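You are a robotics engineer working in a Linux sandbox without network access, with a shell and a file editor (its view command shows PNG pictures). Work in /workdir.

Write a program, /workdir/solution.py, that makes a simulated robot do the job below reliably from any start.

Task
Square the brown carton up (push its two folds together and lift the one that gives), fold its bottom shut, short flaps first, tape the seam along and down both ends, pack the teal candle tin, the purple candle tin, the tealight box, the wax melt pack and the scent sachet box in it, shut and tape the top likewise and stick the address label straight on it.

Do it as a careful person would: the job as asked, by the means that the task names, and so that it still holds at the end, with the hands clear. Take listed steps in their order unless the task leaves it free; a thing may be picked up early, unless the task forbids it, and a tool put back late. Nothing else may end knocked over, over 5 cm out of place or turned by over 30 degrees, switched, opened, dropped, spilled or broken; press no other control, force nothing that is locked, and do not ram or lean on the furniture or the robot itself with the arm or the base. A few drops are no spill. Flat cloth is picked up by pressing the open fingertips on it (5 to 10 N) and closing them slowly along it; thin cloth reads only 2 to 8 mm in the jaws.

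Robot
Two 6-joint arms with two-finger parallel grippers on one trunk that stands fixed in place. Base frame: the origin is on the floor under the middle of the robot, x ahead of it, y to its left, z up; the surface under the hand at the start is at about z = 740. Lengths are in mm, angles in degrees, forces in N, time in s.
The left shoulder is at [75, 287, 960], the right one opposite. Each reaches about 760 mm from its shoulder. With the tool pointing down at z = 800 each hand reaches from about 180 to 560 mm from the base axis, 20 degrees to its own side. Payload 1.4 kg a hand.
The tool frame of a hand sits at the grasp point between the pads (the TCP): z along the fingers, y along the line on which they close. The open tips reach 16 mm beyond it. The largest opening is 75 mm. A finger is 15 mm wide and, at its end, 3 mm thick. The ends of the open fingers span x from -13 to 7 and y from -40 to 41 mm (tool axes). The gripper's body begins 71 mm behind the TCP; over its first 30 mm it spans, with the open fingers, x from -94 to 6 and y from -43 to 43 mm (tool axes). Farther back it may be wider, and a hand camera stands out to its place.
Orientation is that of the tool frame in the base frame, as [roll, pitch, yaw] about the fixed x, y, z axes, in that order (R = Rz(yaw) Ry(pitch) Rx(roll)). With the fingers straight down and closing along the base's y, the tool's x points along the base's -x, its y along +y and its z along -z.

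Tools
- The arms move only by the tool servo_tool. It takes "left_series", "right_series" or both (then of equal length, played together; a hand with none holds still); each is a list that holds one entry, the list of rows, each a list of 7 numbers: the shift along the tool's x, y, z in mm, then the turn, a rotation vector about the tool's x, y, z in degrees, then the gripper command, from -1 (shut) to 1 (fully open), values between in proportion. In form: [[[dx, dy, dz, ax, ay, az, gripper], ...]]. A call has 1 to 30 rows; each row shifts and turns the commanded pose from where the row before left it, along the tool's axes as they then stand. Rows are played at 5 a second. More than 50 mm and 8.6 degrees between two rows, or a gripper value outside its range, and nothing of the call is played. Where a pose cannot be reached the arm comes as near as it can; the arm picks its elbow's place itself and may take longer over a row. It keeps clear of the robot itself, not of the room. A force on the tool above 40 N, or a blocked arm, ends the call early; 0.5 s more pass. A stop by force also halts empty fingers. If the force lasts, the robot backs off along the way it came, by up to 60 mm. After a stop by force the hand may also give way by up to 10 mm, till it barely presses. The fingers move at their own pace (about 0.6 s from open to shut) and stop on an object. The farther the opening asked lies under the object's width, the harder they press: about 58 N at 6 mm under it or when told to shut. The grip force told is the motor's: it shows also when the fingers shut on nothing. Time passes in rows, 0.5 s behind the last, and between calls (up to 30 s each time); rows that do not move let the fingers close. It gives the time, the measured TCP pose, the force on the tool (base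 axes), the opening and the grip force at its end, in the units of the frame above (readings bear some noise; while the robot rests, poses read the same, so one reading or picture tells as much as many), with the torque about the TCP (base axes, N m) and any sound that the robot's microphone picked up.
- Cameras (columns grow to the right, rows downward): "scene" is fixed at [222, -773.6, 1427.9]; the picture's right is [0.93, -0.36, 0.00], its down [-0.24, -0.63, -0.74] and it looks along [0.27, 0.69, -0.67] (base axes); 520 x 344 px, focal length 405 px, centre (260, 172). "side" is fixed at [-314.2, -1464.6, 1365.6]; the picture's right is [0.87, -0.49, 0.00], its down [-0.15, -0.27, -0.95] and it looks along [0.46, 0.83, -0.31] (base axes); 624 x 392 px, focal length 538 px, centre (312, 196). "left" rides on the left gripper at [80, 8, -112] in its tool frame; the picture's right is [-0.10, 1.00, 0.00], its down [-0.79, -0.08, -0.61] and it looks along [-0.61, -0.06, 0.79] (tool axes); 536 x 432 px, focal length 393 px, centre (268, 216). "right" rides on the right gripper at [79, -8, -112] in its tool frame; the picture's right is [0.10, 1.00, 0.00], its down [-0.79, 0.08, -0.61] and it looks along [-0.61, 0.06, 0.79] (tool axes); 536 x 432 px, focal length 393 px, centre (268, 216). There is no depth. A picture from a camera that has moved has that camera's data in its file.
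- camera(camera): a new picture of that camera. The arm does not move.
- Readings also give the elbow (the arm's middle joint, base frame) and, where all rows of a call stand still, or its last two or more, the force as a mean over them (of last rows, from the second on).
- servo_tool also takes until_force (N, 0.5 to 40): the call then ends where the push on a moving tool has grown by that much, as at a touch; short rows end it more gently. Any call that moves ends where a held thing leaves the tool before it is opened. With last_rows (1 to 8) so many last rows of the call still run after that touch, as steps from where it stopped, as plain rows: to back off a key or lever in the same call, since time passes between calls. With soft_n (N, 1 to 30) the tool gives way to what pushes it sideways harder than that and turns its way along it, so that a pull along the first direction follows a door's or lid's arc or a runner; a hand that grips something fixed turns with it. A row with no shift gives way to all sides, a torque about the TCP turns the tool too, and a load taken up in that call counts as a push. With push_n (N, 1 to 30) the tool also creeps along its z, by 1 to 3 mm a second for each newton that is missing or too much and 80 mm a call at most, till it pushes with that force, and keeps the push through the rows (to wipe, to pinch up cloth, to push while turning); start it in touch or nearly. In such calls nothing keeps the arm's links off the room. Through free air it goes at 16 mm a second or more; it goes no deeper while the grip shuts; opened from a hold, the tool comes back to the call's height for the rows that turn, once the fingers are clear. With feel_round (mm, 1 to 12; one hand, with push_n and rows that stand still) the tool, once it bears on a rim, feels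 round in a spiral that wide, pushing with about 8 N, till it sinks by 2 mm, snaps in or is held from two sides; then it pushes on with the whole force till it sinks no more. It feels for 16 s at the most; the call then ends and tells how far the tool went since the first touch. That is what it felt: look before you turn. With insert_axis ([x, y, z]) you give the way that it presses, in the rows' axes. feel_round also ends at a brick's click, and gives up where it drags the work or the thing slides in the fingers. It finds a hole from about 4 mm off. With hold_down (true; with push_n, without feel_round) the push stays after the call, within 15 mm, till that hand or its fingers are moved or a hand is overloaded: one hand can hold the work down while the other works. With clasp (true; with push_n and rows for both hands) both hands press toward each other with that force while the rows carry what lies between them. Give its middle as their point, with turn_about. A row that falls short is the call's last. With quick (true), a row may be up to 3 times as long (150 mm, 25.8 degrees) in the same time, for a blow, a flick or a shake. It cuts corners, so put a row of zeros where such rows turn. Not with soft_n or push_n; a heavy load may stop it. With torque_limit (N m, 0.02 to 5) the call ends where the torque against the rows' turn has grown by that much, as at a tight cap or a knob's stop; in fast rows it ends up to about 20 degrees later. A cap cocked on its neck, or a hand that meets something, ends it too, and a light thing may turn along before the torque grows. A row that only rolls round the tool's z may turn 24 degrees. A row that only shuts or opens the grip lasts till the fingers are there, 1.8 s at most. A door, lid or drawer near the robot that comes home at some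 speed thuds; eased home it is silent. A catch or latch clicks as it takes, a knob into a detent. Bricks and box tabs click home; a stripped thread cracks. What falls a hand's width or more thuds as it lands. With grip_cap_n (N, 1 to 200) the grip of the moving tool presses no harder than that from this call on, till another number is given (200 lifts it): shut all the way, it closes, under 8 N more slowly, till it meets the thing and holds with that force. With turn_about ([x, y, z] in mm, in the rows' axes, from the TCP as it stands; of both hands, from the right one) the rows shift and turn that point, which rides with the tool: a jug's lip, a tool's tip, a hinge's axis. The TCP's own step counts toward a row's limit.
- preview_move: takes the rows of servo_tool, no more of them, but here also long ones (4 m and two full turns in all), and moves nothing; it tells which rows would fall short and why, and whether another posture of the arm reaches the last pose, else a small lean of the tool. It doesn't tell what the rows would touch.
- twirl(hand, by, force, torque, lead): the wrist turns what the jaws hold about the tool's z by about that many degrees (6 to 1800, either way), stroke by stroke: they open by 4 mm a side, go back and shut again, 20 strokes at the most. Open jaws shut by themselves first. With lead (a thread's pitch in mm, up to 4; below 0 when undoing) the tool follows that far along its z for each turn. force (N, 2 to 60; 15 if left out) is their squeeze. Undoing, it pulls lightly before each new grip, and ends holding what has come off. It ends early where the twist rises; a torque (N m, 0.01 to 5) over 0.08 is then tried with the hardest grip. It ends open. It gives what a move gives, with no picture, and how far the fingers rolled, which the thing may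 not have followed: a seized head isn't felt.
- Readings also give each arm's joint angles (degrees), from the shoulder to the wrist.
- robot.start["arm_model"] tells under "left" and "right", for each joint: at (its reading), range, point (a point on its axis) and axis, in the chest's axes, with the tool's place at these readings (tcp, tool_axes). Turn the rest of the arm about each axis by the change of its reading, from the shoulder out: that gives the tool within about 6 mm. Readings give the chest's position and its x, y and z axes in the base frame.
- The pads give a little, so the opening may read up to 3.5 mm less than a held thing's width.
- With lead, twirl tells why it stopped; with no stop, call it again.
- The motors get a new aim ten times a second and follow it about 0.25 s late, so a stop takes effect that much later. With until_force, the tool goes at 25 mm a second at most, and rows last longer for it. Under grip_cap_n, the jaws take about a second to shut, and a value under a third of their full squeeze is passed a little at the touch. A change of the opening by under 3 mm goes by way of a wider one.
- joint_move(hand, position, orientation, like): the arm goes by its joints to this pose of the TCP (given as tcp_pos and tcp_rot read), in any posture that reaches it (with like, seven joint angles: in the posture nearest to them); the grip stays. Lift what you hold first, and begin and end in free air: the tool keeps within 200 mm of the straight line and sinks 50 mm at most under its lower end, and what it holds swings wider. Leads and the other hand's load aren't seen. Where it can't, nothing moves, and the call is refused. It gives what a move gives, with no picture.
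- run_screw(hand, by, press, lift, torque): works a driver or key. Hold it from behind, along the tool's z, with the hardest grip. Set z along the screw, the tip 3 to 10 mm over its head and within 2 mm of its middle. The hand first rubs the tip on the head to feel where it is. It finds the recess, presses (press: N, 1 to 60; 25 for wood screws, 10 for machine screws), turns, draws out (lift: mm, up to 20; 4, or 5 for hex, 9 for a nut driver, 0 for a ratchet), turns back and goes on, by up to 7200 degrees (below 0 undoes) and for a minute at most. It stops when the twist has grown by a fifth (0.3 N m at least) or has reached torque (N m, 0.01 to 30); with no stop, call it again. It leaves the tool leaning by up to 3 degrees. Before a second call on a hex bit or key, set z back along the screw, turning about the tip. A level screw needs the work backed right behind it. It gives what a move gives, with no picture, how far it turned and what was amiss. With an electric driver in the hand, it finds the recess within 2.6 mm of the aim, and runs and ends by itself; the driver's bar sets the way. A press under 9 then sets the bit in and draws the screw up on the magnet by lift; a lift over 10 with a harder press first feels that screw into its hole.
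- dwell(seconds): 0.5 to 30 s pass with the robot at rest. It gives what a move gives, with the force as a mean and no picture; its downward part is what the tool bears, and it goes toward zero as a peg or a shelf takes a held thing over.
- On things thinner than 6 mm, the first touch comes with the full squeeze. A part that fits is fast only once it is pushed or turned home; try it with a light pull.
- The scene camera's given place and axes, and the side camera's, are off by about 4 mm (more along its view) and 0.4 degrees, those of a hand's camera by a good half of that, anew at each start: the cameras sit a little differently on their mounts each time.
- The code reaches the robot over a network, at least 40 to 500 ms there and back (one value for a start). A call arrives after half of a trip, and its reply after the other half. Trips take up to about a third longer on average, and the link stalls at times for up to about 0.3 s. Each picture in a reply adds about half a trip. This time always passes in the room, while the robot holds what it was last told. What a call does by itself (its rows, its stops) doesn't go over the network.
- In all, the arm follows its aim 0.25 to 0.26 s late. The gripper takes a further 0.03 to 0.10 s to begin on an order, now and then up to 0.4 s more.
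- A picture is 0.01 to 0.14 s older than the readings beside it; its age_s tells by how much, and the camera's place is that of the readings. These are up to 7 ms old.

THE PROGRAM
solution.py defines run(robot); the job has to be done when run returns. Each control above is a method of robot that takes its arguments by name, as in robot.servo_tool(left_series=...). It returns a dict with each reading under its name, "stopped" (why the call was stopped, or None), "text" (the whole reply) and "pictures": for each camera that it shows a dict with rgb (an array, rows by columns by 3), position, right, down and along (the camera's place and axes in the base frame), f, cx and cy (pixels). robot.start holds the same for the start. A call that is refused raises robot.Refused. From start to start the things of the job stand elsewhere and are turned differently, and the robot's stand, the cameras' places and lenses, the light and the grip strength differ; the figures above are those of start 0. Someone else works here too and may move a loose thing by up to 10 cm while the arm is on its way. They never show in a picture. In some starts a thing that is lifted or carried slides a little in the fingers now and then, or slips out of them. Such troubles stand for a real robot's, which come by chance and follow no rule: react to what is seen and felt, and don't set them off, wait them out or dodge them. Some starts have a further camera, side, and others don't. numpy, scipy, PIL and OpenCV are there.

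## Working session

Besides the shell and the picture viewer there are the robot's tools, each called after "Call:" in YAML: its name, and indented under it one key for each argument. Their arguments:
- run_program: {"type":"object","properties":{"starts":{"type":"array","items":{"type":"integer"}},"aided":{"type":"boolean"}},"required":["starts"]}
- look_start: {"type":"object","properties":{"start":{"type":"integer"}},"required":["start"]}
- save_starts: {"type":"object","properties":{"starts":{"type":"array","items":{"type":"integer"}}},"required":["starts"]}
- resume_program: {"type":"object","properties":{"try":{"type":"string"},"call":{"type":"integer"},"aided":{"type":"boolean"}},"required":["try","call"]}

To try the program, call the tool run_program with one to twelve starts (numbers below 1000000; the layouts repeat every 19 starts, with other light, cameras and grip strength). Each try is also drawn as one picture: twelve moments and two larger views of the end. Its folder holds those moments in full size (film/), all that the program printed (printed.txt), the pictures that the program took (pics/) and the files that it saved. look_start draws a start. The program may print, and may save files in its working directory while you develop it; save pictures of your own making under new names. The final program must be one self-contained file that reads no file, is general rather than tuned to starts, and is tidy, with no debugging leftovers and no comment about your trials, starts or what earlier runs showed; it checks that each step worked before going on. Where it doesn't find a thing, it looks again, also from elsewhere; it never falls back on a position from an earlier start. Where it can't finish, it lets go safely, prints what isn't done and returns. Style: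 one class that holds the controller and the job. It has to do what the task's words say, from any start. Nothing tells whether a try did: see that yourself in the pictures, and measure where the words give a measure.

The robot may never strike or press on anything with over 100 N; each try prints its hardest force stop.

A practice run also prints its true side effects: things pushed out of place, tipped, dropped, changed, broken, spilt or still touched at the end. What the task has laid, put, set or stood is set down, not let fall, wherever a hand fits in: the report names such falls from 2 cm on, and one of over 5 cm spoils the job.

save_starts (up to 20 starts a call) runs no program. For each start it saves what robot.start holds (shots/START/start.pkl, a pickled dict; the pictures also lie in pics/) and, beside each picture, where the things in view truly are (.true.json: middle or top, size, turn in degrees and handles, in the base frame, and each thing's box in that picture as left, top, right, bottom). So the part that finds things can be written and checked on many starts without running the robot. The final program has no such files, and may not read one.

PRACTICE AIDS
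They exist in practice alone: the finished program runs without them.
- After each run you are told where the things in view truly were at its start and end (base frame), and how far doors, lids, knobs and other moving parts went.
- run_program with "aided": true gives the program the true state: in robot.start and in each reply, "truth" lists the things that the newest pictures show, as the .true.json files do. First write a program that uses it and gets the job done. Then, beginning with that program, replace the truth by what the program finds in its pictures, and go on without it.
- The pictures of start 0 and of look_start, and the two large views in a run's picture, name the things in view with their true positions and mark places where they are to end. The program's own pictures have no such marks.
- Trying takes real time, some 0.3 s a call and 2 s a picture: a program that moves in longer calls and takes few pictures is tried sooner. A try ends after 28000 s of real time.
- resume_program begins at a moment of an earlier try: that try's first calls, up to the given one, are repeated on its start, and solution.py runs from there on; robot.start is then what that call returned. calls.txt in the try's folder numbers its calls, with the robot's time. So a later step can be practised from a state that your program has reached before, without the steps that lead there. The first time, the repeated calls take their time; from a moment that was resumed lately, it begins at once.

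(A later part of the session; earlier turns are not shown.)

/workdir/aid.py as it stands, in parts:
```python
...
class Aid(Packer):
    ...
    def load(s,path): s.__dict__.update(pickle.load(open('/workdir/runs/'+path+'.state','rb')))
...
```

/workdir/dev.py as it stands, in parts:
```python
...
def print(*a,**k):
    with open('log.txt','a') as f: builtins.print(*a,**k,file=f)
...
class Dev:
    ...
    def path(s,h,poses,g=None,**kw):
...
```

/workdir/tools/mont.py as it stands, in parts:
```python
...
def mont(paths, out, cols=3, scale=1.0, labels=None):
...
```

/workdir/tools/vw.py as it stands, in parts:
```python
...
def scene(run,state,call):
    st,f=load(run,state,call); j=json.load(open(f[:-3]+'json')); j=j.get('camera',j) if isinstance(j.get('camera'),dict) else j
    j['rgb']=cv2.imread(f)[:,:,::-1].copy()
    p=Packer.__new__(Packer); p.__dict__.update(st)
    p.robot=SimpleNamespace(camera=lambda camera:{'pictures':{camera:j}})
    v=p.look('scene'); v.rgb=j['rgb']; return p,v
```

```bash
cd /workdir && cat runs/089_start4/printed.txt | cut -c1-220 | tail -40; ls runs/089_start4 runs/089_start4/pics; cat runs/089_start4/log.txt | cut -c1-200 | tail -40
```

```text
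runs/089_start4:
calls.txt
film
film.png
label.state
log.txt
pics
printed.txt
solution.py
v722_scene.jpg
v724_left.jpg
v726_scene.jpg

runs/089_start4/pics:
789_scene.json
789_scene.png
791_left.json
791_left.png
793_scene.json
793_scene.png
795_left.json
795_left.png
797_left.json
797_left.png
800_scene.json
800_scene.png
802_left.json
802_left.png
803_scene.json
803_scene.png
808_scene.json
808_scene.png
814_scene.json
814_scene.png
816_right.json
816_right.png
819_right.json
819_right.png
824_right.json
824_right.png
826_right.json
826_right.png
from 087_start4/tape2
722 spot carton (453 -205 -61) moved (16 -6 5) 1.00 1.00 err ?
724 spot label (613 111 -0) moved (1 -1 0) 1.00 0.63 err (-3 1 -0)
724 plan take_label 1.00 [  2.  21.  -0. -42.  -0.] 0.1s
726 spot label (611 110 1) moved (-2 -1 1) 0.97 1.00 err (-5 -0 1)
731 pinched 0.0 L(580 107 820)(-2 1 2) A(617 110 822)y-90t1 ftf=90 ktf=90 kw=91 rtf=90 rw=89
732 peeling L(566 108 837)(1 -1 -1) A(602 113 829)y-89t16 ftf=90 ktf=90 kw=91 rtf=90 rw=89
734 peeled L(535 107 887)(2 -1 -2) A(566 111 869)y-89t31 ftf=90 ktf=90 kw=91 rtf=90 rw=89
740 over L(381 -160 933)(0 0 -1) A(404 -177 912)y-151t32 ftf=90 ktf=90 kw=91 rtf=90 rw=89
742 lower 50 L(382 -160 905)(0 -0 1) A(404 -177 885)y-151t33 ftf=90 ktf=90 kw=91 rtf=90 rw=89
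743 lower 35 L(382 -160 891)(-0 1 1) A(404 -178 870)y-151t32 ftf=90 ktf=90 kw=91 rtf=90 rw=89
744 lower 20 L(382 -159 875)(0 -1 1) A(406 -181 862)y-151t20 ftf=90 ktf=90 kw=91 rtf=90 rw=89
745 lower 10 L(381 -159 865)(0 1 2) A(406 -182 857)y-151t13 ftf=90 ktf=90 kw=91 rtf=90 rw=89
746 lower 0 L(382 -159 854)(-2 2 2) A(406 -182 852)y-151t2 ftf=90 ktf=90 kw=91 rtf=90 rw=89
747 plan stick_label 1.00 [30. 15.  0.] 0.0s
750 pressed L(382 -159 854)(-3 1 0) R(410 -213 844)(-0 1 7) A(407 -182 852)y-151t1 C(522 -165 792)y-62t90 ftf=90 ktf=90 kw=91 ltf=90 lw=89 rtf=90 rw=89
751 opened L(382 -160 861)(0 -0 -2) R(410 -213 844)(0 0 8) A(407 -182 851)y-151t0 C(522 -165 792)y-62t90 ftf=90 ktf=90 kw=91 ltf=90 lw=89 rtf=90 rw=89
753 back L(375 -147 859)(1 -2 -1) R(410 -213 844)(0 0 9) A(406 -181 848)y-151t0 C(522 -165 792)y-62t90 ftf=90 ktf=90 kw=91 ltf=90 lw=89 rtf=90 rw=89
754 back L(368 -134 859)(1 -2 -2) R(410 -213 844)(-1 0 9) A(406 -181 846)y-151t0 C(522 -165 792)y-62t90 ftf=90 ktf=90 kw=91 ltf=90 lw=89 rtf=90 rw=89
755 back L(360 -121 858)(2 -2 -2) R(410 -213 844)(-0 0 9) A(406 -181 846)y-151t0 C(522 -165 792)y-62t90 ftf=90 ktf=90 kw=91 ltf=90 lw=89 rtf=90 rw=89
756 back L(353 -106 858)(1 -2 -1) R(410 -213 844)(0 -1 9) A(406 -181 846)y-151t0 C(522 -165 792)y-62t90 ftf=90 ktf=90 kw=91 ltf=90 lw=89 rtf=90 rw=89
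761 stuck R(415 -211 901)(0 0 -0) A(406 -181 846)y-151t0 C(522 -165 792)y-62t90 ftf=90 ktf=90 kw=91 ltf=90 lw=89 rtf=90 rw=89
##### label call 761 t 1542.0
```

View /workdir/runs/089_start4/film.png

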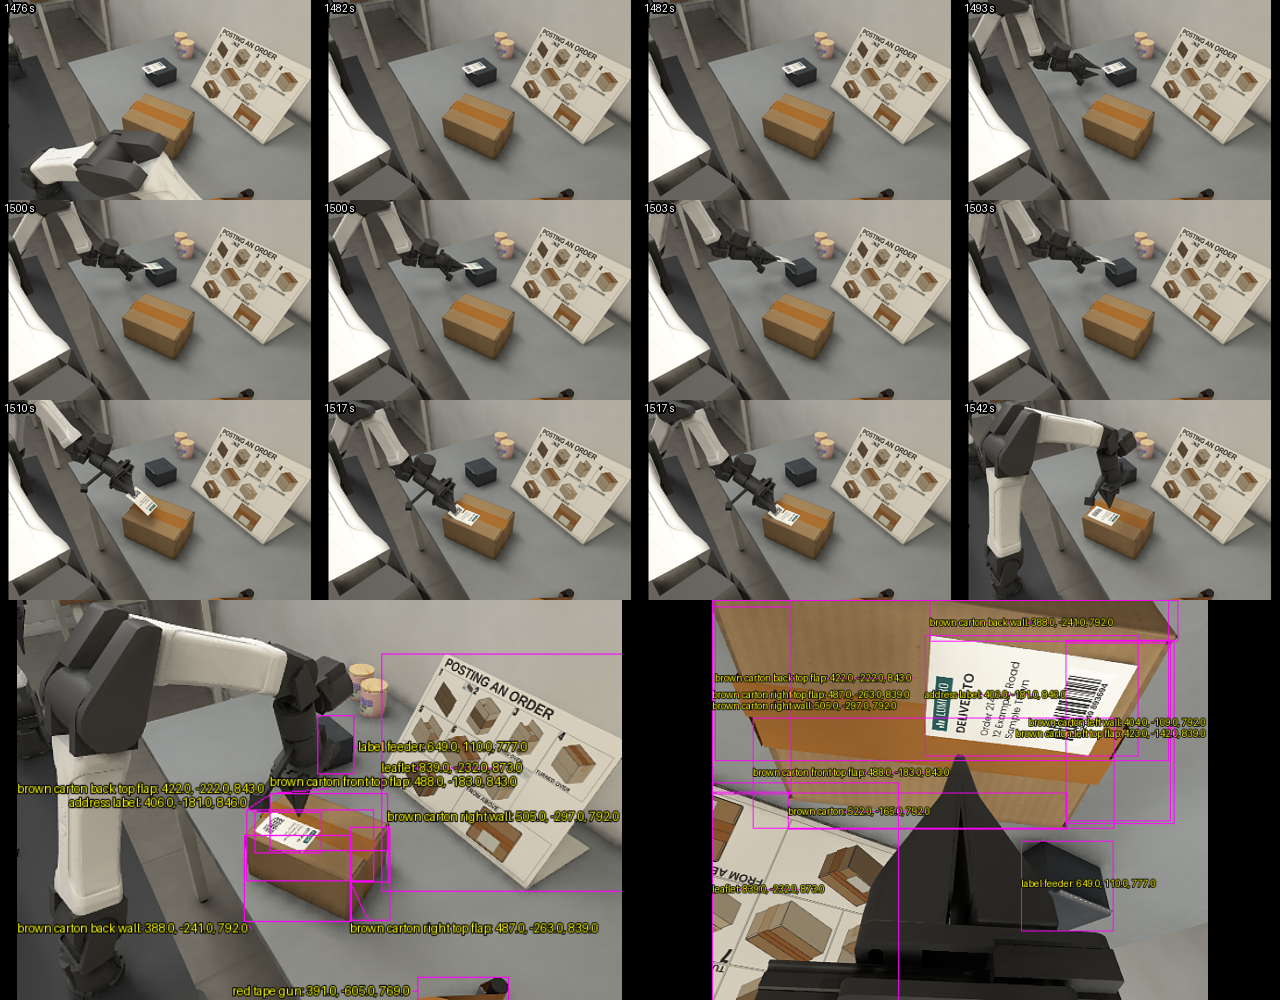

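```bash
cd /workdir && cat tools/mont.py tools/p.sh; python -c "
import json;d=json.load(open('start0/pics/000_scene.true.json')) if __import__('os').path.exists('start0/pics/000_scene.true.json') else None
print(d)" | cut -c1-200; ls shots | head -30; python - <<'E'
import json,glob
f=sorted(glob.glob('/workdir/shots/4/pics/*scene.true.json')+glob.glob('/workdir/shots/4/*scene.true.json'))
print(f)
d=json.load(open(f[0]))
for t in (d if isinstance(d,list) else d.get('things',d)): 
    if 'label' in str(t.get('name')) or 'gun' in str(t.get('name')) or 'inside' in str(t.get('name')): print(t)
E
```

```text
import sys, cv2, numpy as np
def mont(paths, out, cols=3, scale=1.0, labels=None):
    ims=[cv2.imread(p) if isinstance(p,str) else p for p in paths]
    ims=[cv2.resize(i,None,fx=scale,fy=scale,interpolation=cv2.INTER_CUBIC if scale>1 else cv2.INTER_AREA) for i in ims]
    h=max(i.shape[0] for i in ims); w=max(i.shape[1] for i in ims)
    rows=(len(ims)+cols-1)//cols
    M=np.zeros((rows*h,cols*w,3),np.uint8)
    for k,i in enumerate(ims):
        r,c=divmod(k,cols)
        M[r*h:r*h+i.shape[0],c*w:c*w+i.shape[1]]=i
        lab=labels[k] if labels else (paths[k].split('/')[-1] if isinstance(paths[k],str) else str(k))
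        cv2.putText(M,lab,(c*w+3,r*h+14),cv2.FONT_HERSHEY_SIMPLEX,0.45,(0,255,255),1)
    cv2.imwrite(out,M)
if __name__=='__main__':
    mont(sys.argv[4:],sys.argv[1],int(sys.argv[2]),float(sys.argv[3]))
#!/bin/bash
# usage: p.sh run cols scale [n]: montage of the last n pictures of a run, hand pictures upright
cd /workdir; python3 - <<X
import cv2,sys,glob
sys.path.insert(0,'tools')
from mont import mont
f=sorted(glob.glob('runs/$1*/pics/*.png'))[-${4:-99}:]
a=[cv2.imread(k) if 'scene' in k or 'side' in k else cv2.imread(k)[::-1,::-1].copy() for k in f]
mont(a,'view/a.png',$2,$3)
X
None
0
1
10
11
12
13
14
15
16
17
18
2
3
4
5
6
7
8
9
['/workdir/shots/4/pics/000_scene.true.json']
{'name': 'brown carton inside', 'top': [358.0, -140.0, 818.0], 'size': [198.0, 138.0], 'yaw': -83.0}
{'name': 'address label', 'centre': [616.0, 110.0, 815.0], 'size': [60.0, 100.0, 0.0], 'yaw': -90.0, 'tilt': 0, 'foot_top_z': [814.0, 816.0], 'box': [229, 106, 271, 127]}
```

```bash
cd /workdir && ls view | head -80; python - <<'E'
import json,glob,numpy as np,cv2
best=[]
for f in glob.glob('/workdir/runs/08[5-9]*/pics/*_[lr]*.json')+glob.glob('/workdir/runs/077_start4/pics/*_[lr]*.json'):
    if 'true' in f: continue
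    d=json.load(open(f)); p=np.array(d['position']); R=np.array([d['right'],d['down'],d['along']])
    l=R@(np.array([800,-232,790])-p)
    if l[2]>0 and abs(l[0]/l[2])<0.5 and -0.5<l[1]/l[2]<0.3: best.append((l[2].round(),f))
print(sorted(best)[:6])
E
```

```text
034_start14.png
034_start3.png
034_start7.png
034_start8.png
a.png
b.png
c.png
guns.pkl
meets.txt
w1.txt
w2.txt
[(np.float64(494.0), '/workdir/runs/077_start4/pics/204_right.json'), (np.float64(574.0), '/workdir/runs/089_start4/pics/791_left.json'), (np.float64(618.0), '/workdir/runs/077_start4/pics/038_right.json'), (np.float64(625.0), '/workdir/runs/088_start4/pics/790_left.json'), (np.float64(627.0), '/workdir/runs/085_start4/pics/527_left.json'), (np.float64(639.0), '/workdir/runs/077_start4/pics/502_left.json')]
```

```bash
cd /workdir && python - <<'E'
import cv2,numpy as np
a=cv2.imread('runs/077_start4/pics/204_right.png')[::-1,::-1]; b=cv2.imread('runs/089_start4/pics/789_scene.png')[30:260,310:520]
b=cv2.resize(b,None,fx=432/230,fy=432/230,interpolation=cv2.INTER_CUBIC)
cv2.imwrite('view/a.png',np.hstack([a,b[:432]]))
E
```

```text
(no output)
```

View /workdir/view/a.png

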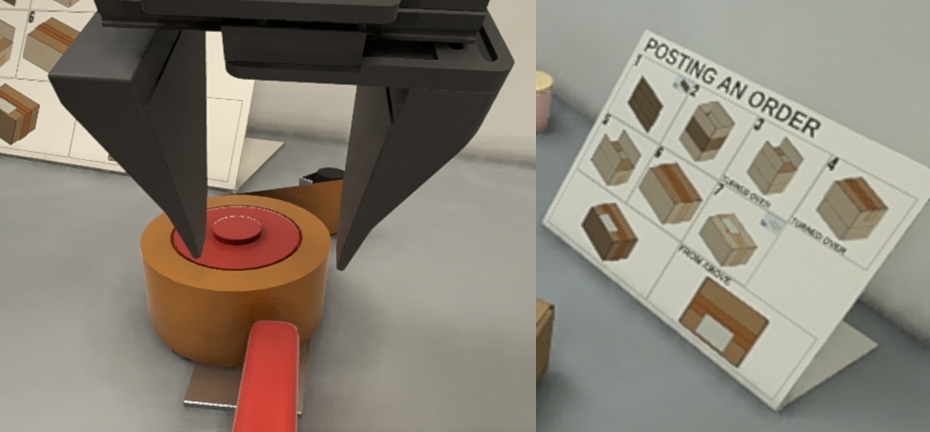

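```bash
cd /workdir && grep -h -E 'layout|drag|spot carton' runs/077_start{1,14,0,4}/log.txt | cut -c1-190 | awk '/layout/{n=0} n++<16' | head -60; python - <<'E'
import json,glob
for s in range(19):
    d=json.load(open(glob.glob(f'/workdir/shots/{s}/pics/*scene.true.json')[0]))
    d=d if isinstance(d,list) else d.get('things',d)
    t={x['name']:x for x in d}
    print(s,t['brown carton']['centre'][:2],t['brown carton']['yaw'],'gun',t.get('red tape gun',{}).get('centre'),t.get('red tape gun',{}).get('yaw'),end=' | ' if s%2==0 else '\n')
E
```

```text
33 layout 216.0 [ 375. -224.  -86.] [ 390.  -170.   -56.1] [ 434.4 -235.   -63.9] [ 420.  -240.4  -68.5] [564.1 -13.  -29.5] [ 455.  -578.9   -1.7] C(377 -168 742)y-69t0
78 spot carton (414 -238 -69) moved (-6 2 -1) 1.00 0.68 err (11 4 -0)
78 plan drag 1.00 [ 0.  0. 90. 10.] 0.1s
80 spot carton (412 -240 -69) moved (-2 -1 0) 0.94 0.85 err (9 2 0)
85 dragged 4.737485549712119 [-22.5   4.9  -2. ] R(382 -227 752)(3 -0 6) C(364 -162 742)y-73t0 kw=178
88 spot carton (395 -233 -72) moved (20 -9 14) 0.97 0.62 err (12 4 1)
88 plan drag 1.00 [ 0.  0. 90. 10.] 0.1s
90 spot carton (393 -234 -72) moved (-3 -1 0) 0.92 0.83 err (10 3 1)
96 dragged 4.605532797087108 [-17.5   5.8  -1.7] R(378 -227 752)(3 -4 13) C(360 -157 742)y-73t0 kw=178
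99 spot carton (392 -229 -73) moved (17 -5 13) 0.94 0.60 err (11 3 0)
99 plan drag 1.00 [ 0.  0. 90. 10.] 0.1s
101 spot carton (389 -229 -73) moved (-3 -0 -0) 0.98 0.82 err (8 3 0)
106 dragged 4.76245634755071 [-21.1   3.   -2.2] R(380 -226 752)(5 -1 6) C(357 -155 742)y-77t0 kw=178
109 spot carton (384 -228 -76) moved (9 -4 10) 0.97 0.58 err (13 4 1)
109 plan drag 1.00 [ 0.  0. 90. 10.] 0.1s
111 spot carton (382 -229 -76) moved (-3 -0 -1) 1.00 0.80 err (10 3 1)
33 layout 240.0 [ 375. -272.  -90.] [ 390.  -215.   -60.1] [ 425.  -235.   -65.8] [ 433.1 -386.1  -58.8] [550.7 -65.2   9.4] [ 486.4 -622.5   12.1] C(405 -320 742)y-59t0
108 spot carton (432 -384 -59) moved (-1 2 -0) 0.93 1.00 err (-12 4 0)
108 plan drag 1.00 [ 0.  0. 90. 10.] 0.1s
110 spot carton (432 -385 -59) moved (-0 -0 -0) 0.94 0.85 err (-12 4 0)
116 dragged 0.4671098157241431 [-11.7   8.3  -2.1] R(377 -273 749)(-1 -4 9) C(385 -200 742)y-82t0 kw=178
119 spot carton (382 -274 -82) moved (7 -2 8) 1.00 1.00 err (-12 3 0)
119 plan drag 1.00 [ 0.  0. 90. 10.] 0.1s
121 spot carton (381 -274 -82) moved (-1 -0 -0) 0.92 0.82 err (-12 3 0)
127 dragged 0.4558094359763345 [-10.    3.8  -2.5] R(375 -275 749)(2 -4 13) C(385 -199 742)y-82t0 kw=178
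130 spot carton (382 -274 -82) moved (7 -2 8) 1.00 1.00 err ?
130 plan drag 1.00 [ 0.  0. 90. 10.] 0.1s
132 spot carton (381 -274 -82) moved (-1 0 -1) 0.94 0.78 err ?
137 dragged 1.3475135118490016 [-12.9   1.7  -2.3] R(379 -273 749)(4 -1 6) kw=178
140 spot carton (381 -273 -83) moved (6 -1 7) 1.00 1.00 err ?
144 spot carton (381 -274 -83) moved (0 -0 0) 0.98 0.78 err ?
181 spot carton (380 -261 -82) moved (-1 13 1) 1.00 1.00 err ?
33 layout 252.0 [ 375. -224.  -94.] [ 400. -160.  -56.] [ 435. -200.  -64.] [ 470.7 -272.4  -89.2] [560.6  70.4  -1.6] [ 502.7 -579.8   24.8] C(471 -198 742)y-90t0
96 spot carton (469 -271 -89) moved (-1 2 0) 0.93 1.00 err (0 6 1)
96 plan drag 1.00 [ 0.  0. 90. 10.] 0.1s
98 spot carton (469 -269 -89) moved (0 1 -0) 1.00 0.78 err (0 7 1)
104 dragged 1.5539094336845665 [-30.9   3.9  -2.7] R(390 -226 750)(6 -2 12) C(406 -159 742)y-92t0 kw=178
107 spot carton (397 -232 -92) moved (22 -8 2) 0.98 1.00 err (-1 6 -0)
107 plan drag 1.00 [ 0.  0. 90. 10.] 0.1s
109 spot carton (398 -230 -92) moved (0 1 0) 1.00 0.78 err (-1 7 -0)
115 dragged 2.264416348020177 [-22.7   1.9  -2.5] R(381 -226 750)(5 -0 8) C(392 -156 742)y-94t0 kw=178
118 spot carton (384 -228 -94) moved (9 -4 0) 0.97 1.00 err (-0 6 0)
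121 spot carton FAILED
126 spot carton (386 -229 -92) moved (1 -1 2) 0.81 1.47 err (1 5 2)
175 spot carton (392 -135 -92) moved (4 23 0) 1.00 1.00 err (-1 2 -1)
177 spot carton (392 -135 -92) moved (0 0 -0) 1.00 1.00 err (-1 2 -1)
194 spot carton (393 -156 -57) moved (-2 2 -1) 1.00 0.70 err (-1 -0 -0)
218 spot carton (394 -166 -52) moved (0 -9 4) 0.96 0.87 err (-1 0 0)
33 layout 300.0 [ 375. -224.  -86.] [ 400. -160.  -56.] [ 435. -200.  -64.] [ 410.3 -212.5  -82.1] [611.7 111.4  -0.2] [ 562.9 -536.    15.3] C(402 -135 742)y-83t0
51 spot carton (409 -210 -82) moved (-1 2 0) 0.88 1.00 err (-0 3 1)
51 plan drag 1.00 [ 0.  0. 90. 10.] 0.1s
53 spot carton (409 -209 -81) moved (-0 1 0) 0.92 0.82 err (-0 4 2)
59 dragged 3.1879977844785117 [-31.1  -9.4  -2.8] R(389 -220 751)(6 4 10) C(391 -142 742)y-86t0 kw=178
62 spot carton (390 -219 -85) moved (15 5 1) 0.93 0.98 err (-1 3 1)
65 spot carton (389 -215 -86) moved (-2 4 -0) 1.00 0.27 err (-3 7 0)
111 spot carton (386 -147 -87) moved (3 -3 -2) 0.98 0.98 err (-1 -0 -0)
128 spot carton (397 -151 -56) moved (1 2 -0) 0.95 0.73 err (-1 -3 1)
149 spot carton (400 -153 -53) moved (3 -3 3) 0.95 0.72 err (-3 -4 3)
185 spot carton (400 -159 -51) moved (0 -6 1) 0.90 1.00 err ?
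188 spot carton (401 -159 -52) moved (1 0 -0) 0.92 0.42 err (-1 -4 -0)
0 [471.0, -198.0] -90.0 gun None None | 1 [377.0, -168.0] -69.0 gun None NoneTraceback (most recent call last):
  File "<stdin>", line 6, in <module>
KeyError: 'brown carton'
```

```bash
cd /workdir && for r in 062 068 073 050 069; do d=$(ls -d runs/${r}_*|head -1); echo == $d; grep -n -i -E 'left the tool|thud|gun' $d/log.txt | cut -c1-170 | head -6; grep -B1 -A1 -E 'left the tool' $d/calls.txt | cut -c1-200 | head -4; done; for r in 039 080; do for d in runs/${r}_*; do echo == $d; grep -B2 -A2 -E 'left the tool' $d/log.txt | cut -c1-170 | head -6; done; done; tail -3 runs/089_start4/calls.txt | cut -c1-200; python -c "
import sys; sys.path.insert(0,'tools')
from mont import mont
import glob
mont([sorted(glob.glob(f'runs/{r}_*/film/*'))[k] for r in ('062','068','073') for k in (-3,-2)],'view/a.png',3,0.8)"; ls runs/062*/film
```

```text
== runs/062_start17
25:226 plan take_gun 0.99 [-80.  -0.  52.] 0.0s
26:229 spot tape gun (573 -658 12) moved (8 2 -0) 1.00 0.62 err (16 18 2)
27:232 gun 21.9 R(513 -689 761)(-1 1 1) C(376 -165 866)y-61t90
34:252 plan take_gun 1.00 [-42. 180. -15.] 0.1s
35:254 spot tape gun (413 -601 33) moved (-1 -1 -1) 1.00 0.57 err (9 17 2)
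36:258 gun 22.1 L(411 -83 922)(-0 0 15) R(390 -637 753)(-0 0 3) C(378 -163 866)y-61t90 fbf=90 kbf=89 kw=93 lbf=98 lw=87 rbf=90 rw=87
== runs/068_start17
5:253 plan take_gun 1.00 [-42. 180. -15.] 0.1s
6:255 spot tape gun (405 -604 33) moved (-9 -4 -1) 1.00 0.62 err (9 16 1)
7:260 gun 21.8 L(411 -77 920)(-0 0 18) R(383 -641 757)(0 -0 2) C(375 -163 866)y-62t90 fbf=90 kbf=90 kw=92 lbf=97 lw=87 rbf=92
8:  sound 262 thud
== runs/073_start17
== runs/050_start17
1:230 plan take_gun 1.00 [-65.  -0.  52.] 0.0s
2:232 spot tape gun FAILED
3:238 spot tape gun (563 -659 12) moved (-3 2 0) 0.71 1.41 err (6 17 2)
4:238 plan take_gun 0.99 [-58.  -0.  52.] 0.0s
5:240 spot tape gun FAILED
6:245 spot tape gun (563 -659 12) moved (0 -0 0) 0.72 1.43 err (6 17 2)
== runs/069_start17
5:253 plan take_gun 1.00 [-42. 180. -15.] 0.1s
6:255 spot tape gun (405 -604 33) moved (-9 -4 -1) 1.00 0.62 err (9 16 1)
7:260 gun 21.8 L(411 -77 920)(-1 0 18) R(383 -641 755)(-0 1 1) C(375 -163 866)y-62t90 fbf=90 kbf=90 kw=93 lbf=97 lw=87 rbf=92
44:    raise Failed('the tape gun was stopped')
45:packer.Failed: the tape gun was stopped
== runs/039_start17
== runs/039_start9
flat [ 346.2 -200.   -88.8] work [ 410. -150.  -65.] front 248.0
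32 spot tealight box (383 108 -95) moved (0 -0 0) 0.84 0.83 err (-4 1 0)
  STOP 37 stopped in row 11 (left hand): the held thing left the tool; the commanded pose is now the measured one
41 spot tealight box (483 215 -92) moved (-36 -84 2) 1.00 0.48 err (-5 7 -0)
##### cleared call 42 t 94.5
== runs/080_start0
429 spot tealight box (472 159 -24) moved (-2 0 -0) 1.00 0.68 err (-6 2 1)
432 took tealight box 41.9 L(453 167 751)(0 0 0) C(461 -109 792)y-57t90 c(-33 32 26)y-56t0 c(21 36 25)y-7t6 fbf=90 kbf=90 lbf=90 lw=88 rbf=90
  STOP 434 stopped in row 9 (left hand): the held thing left the tool; the commanded pose is now the measured one
438 spot tealight box FAILED
443 spot tealight box (404 180 -31) moved (95 95 -7) 0.74 1.75 err (-1 2 -1)
759 1533.7 s camera
760 1540.6 s servo_tool
761 1542.0 s servo_toolTraceback (most recent call last):
  File "<string>", line 5, in <module>
    mont([sorted(glob.glob(f'runs/{r}_*/film/*'))[k] for r in ('062','068','073') for k in (-3,-2)],'view/a.png',3,0.8)
          ~~~~~~~~~~~~~~~~~~~~~~~~~~~~~~~~~~~~~~~^^^
IndexError: list index out of range
ls: cannot access 'runs/062*/film': No such file or directory
```

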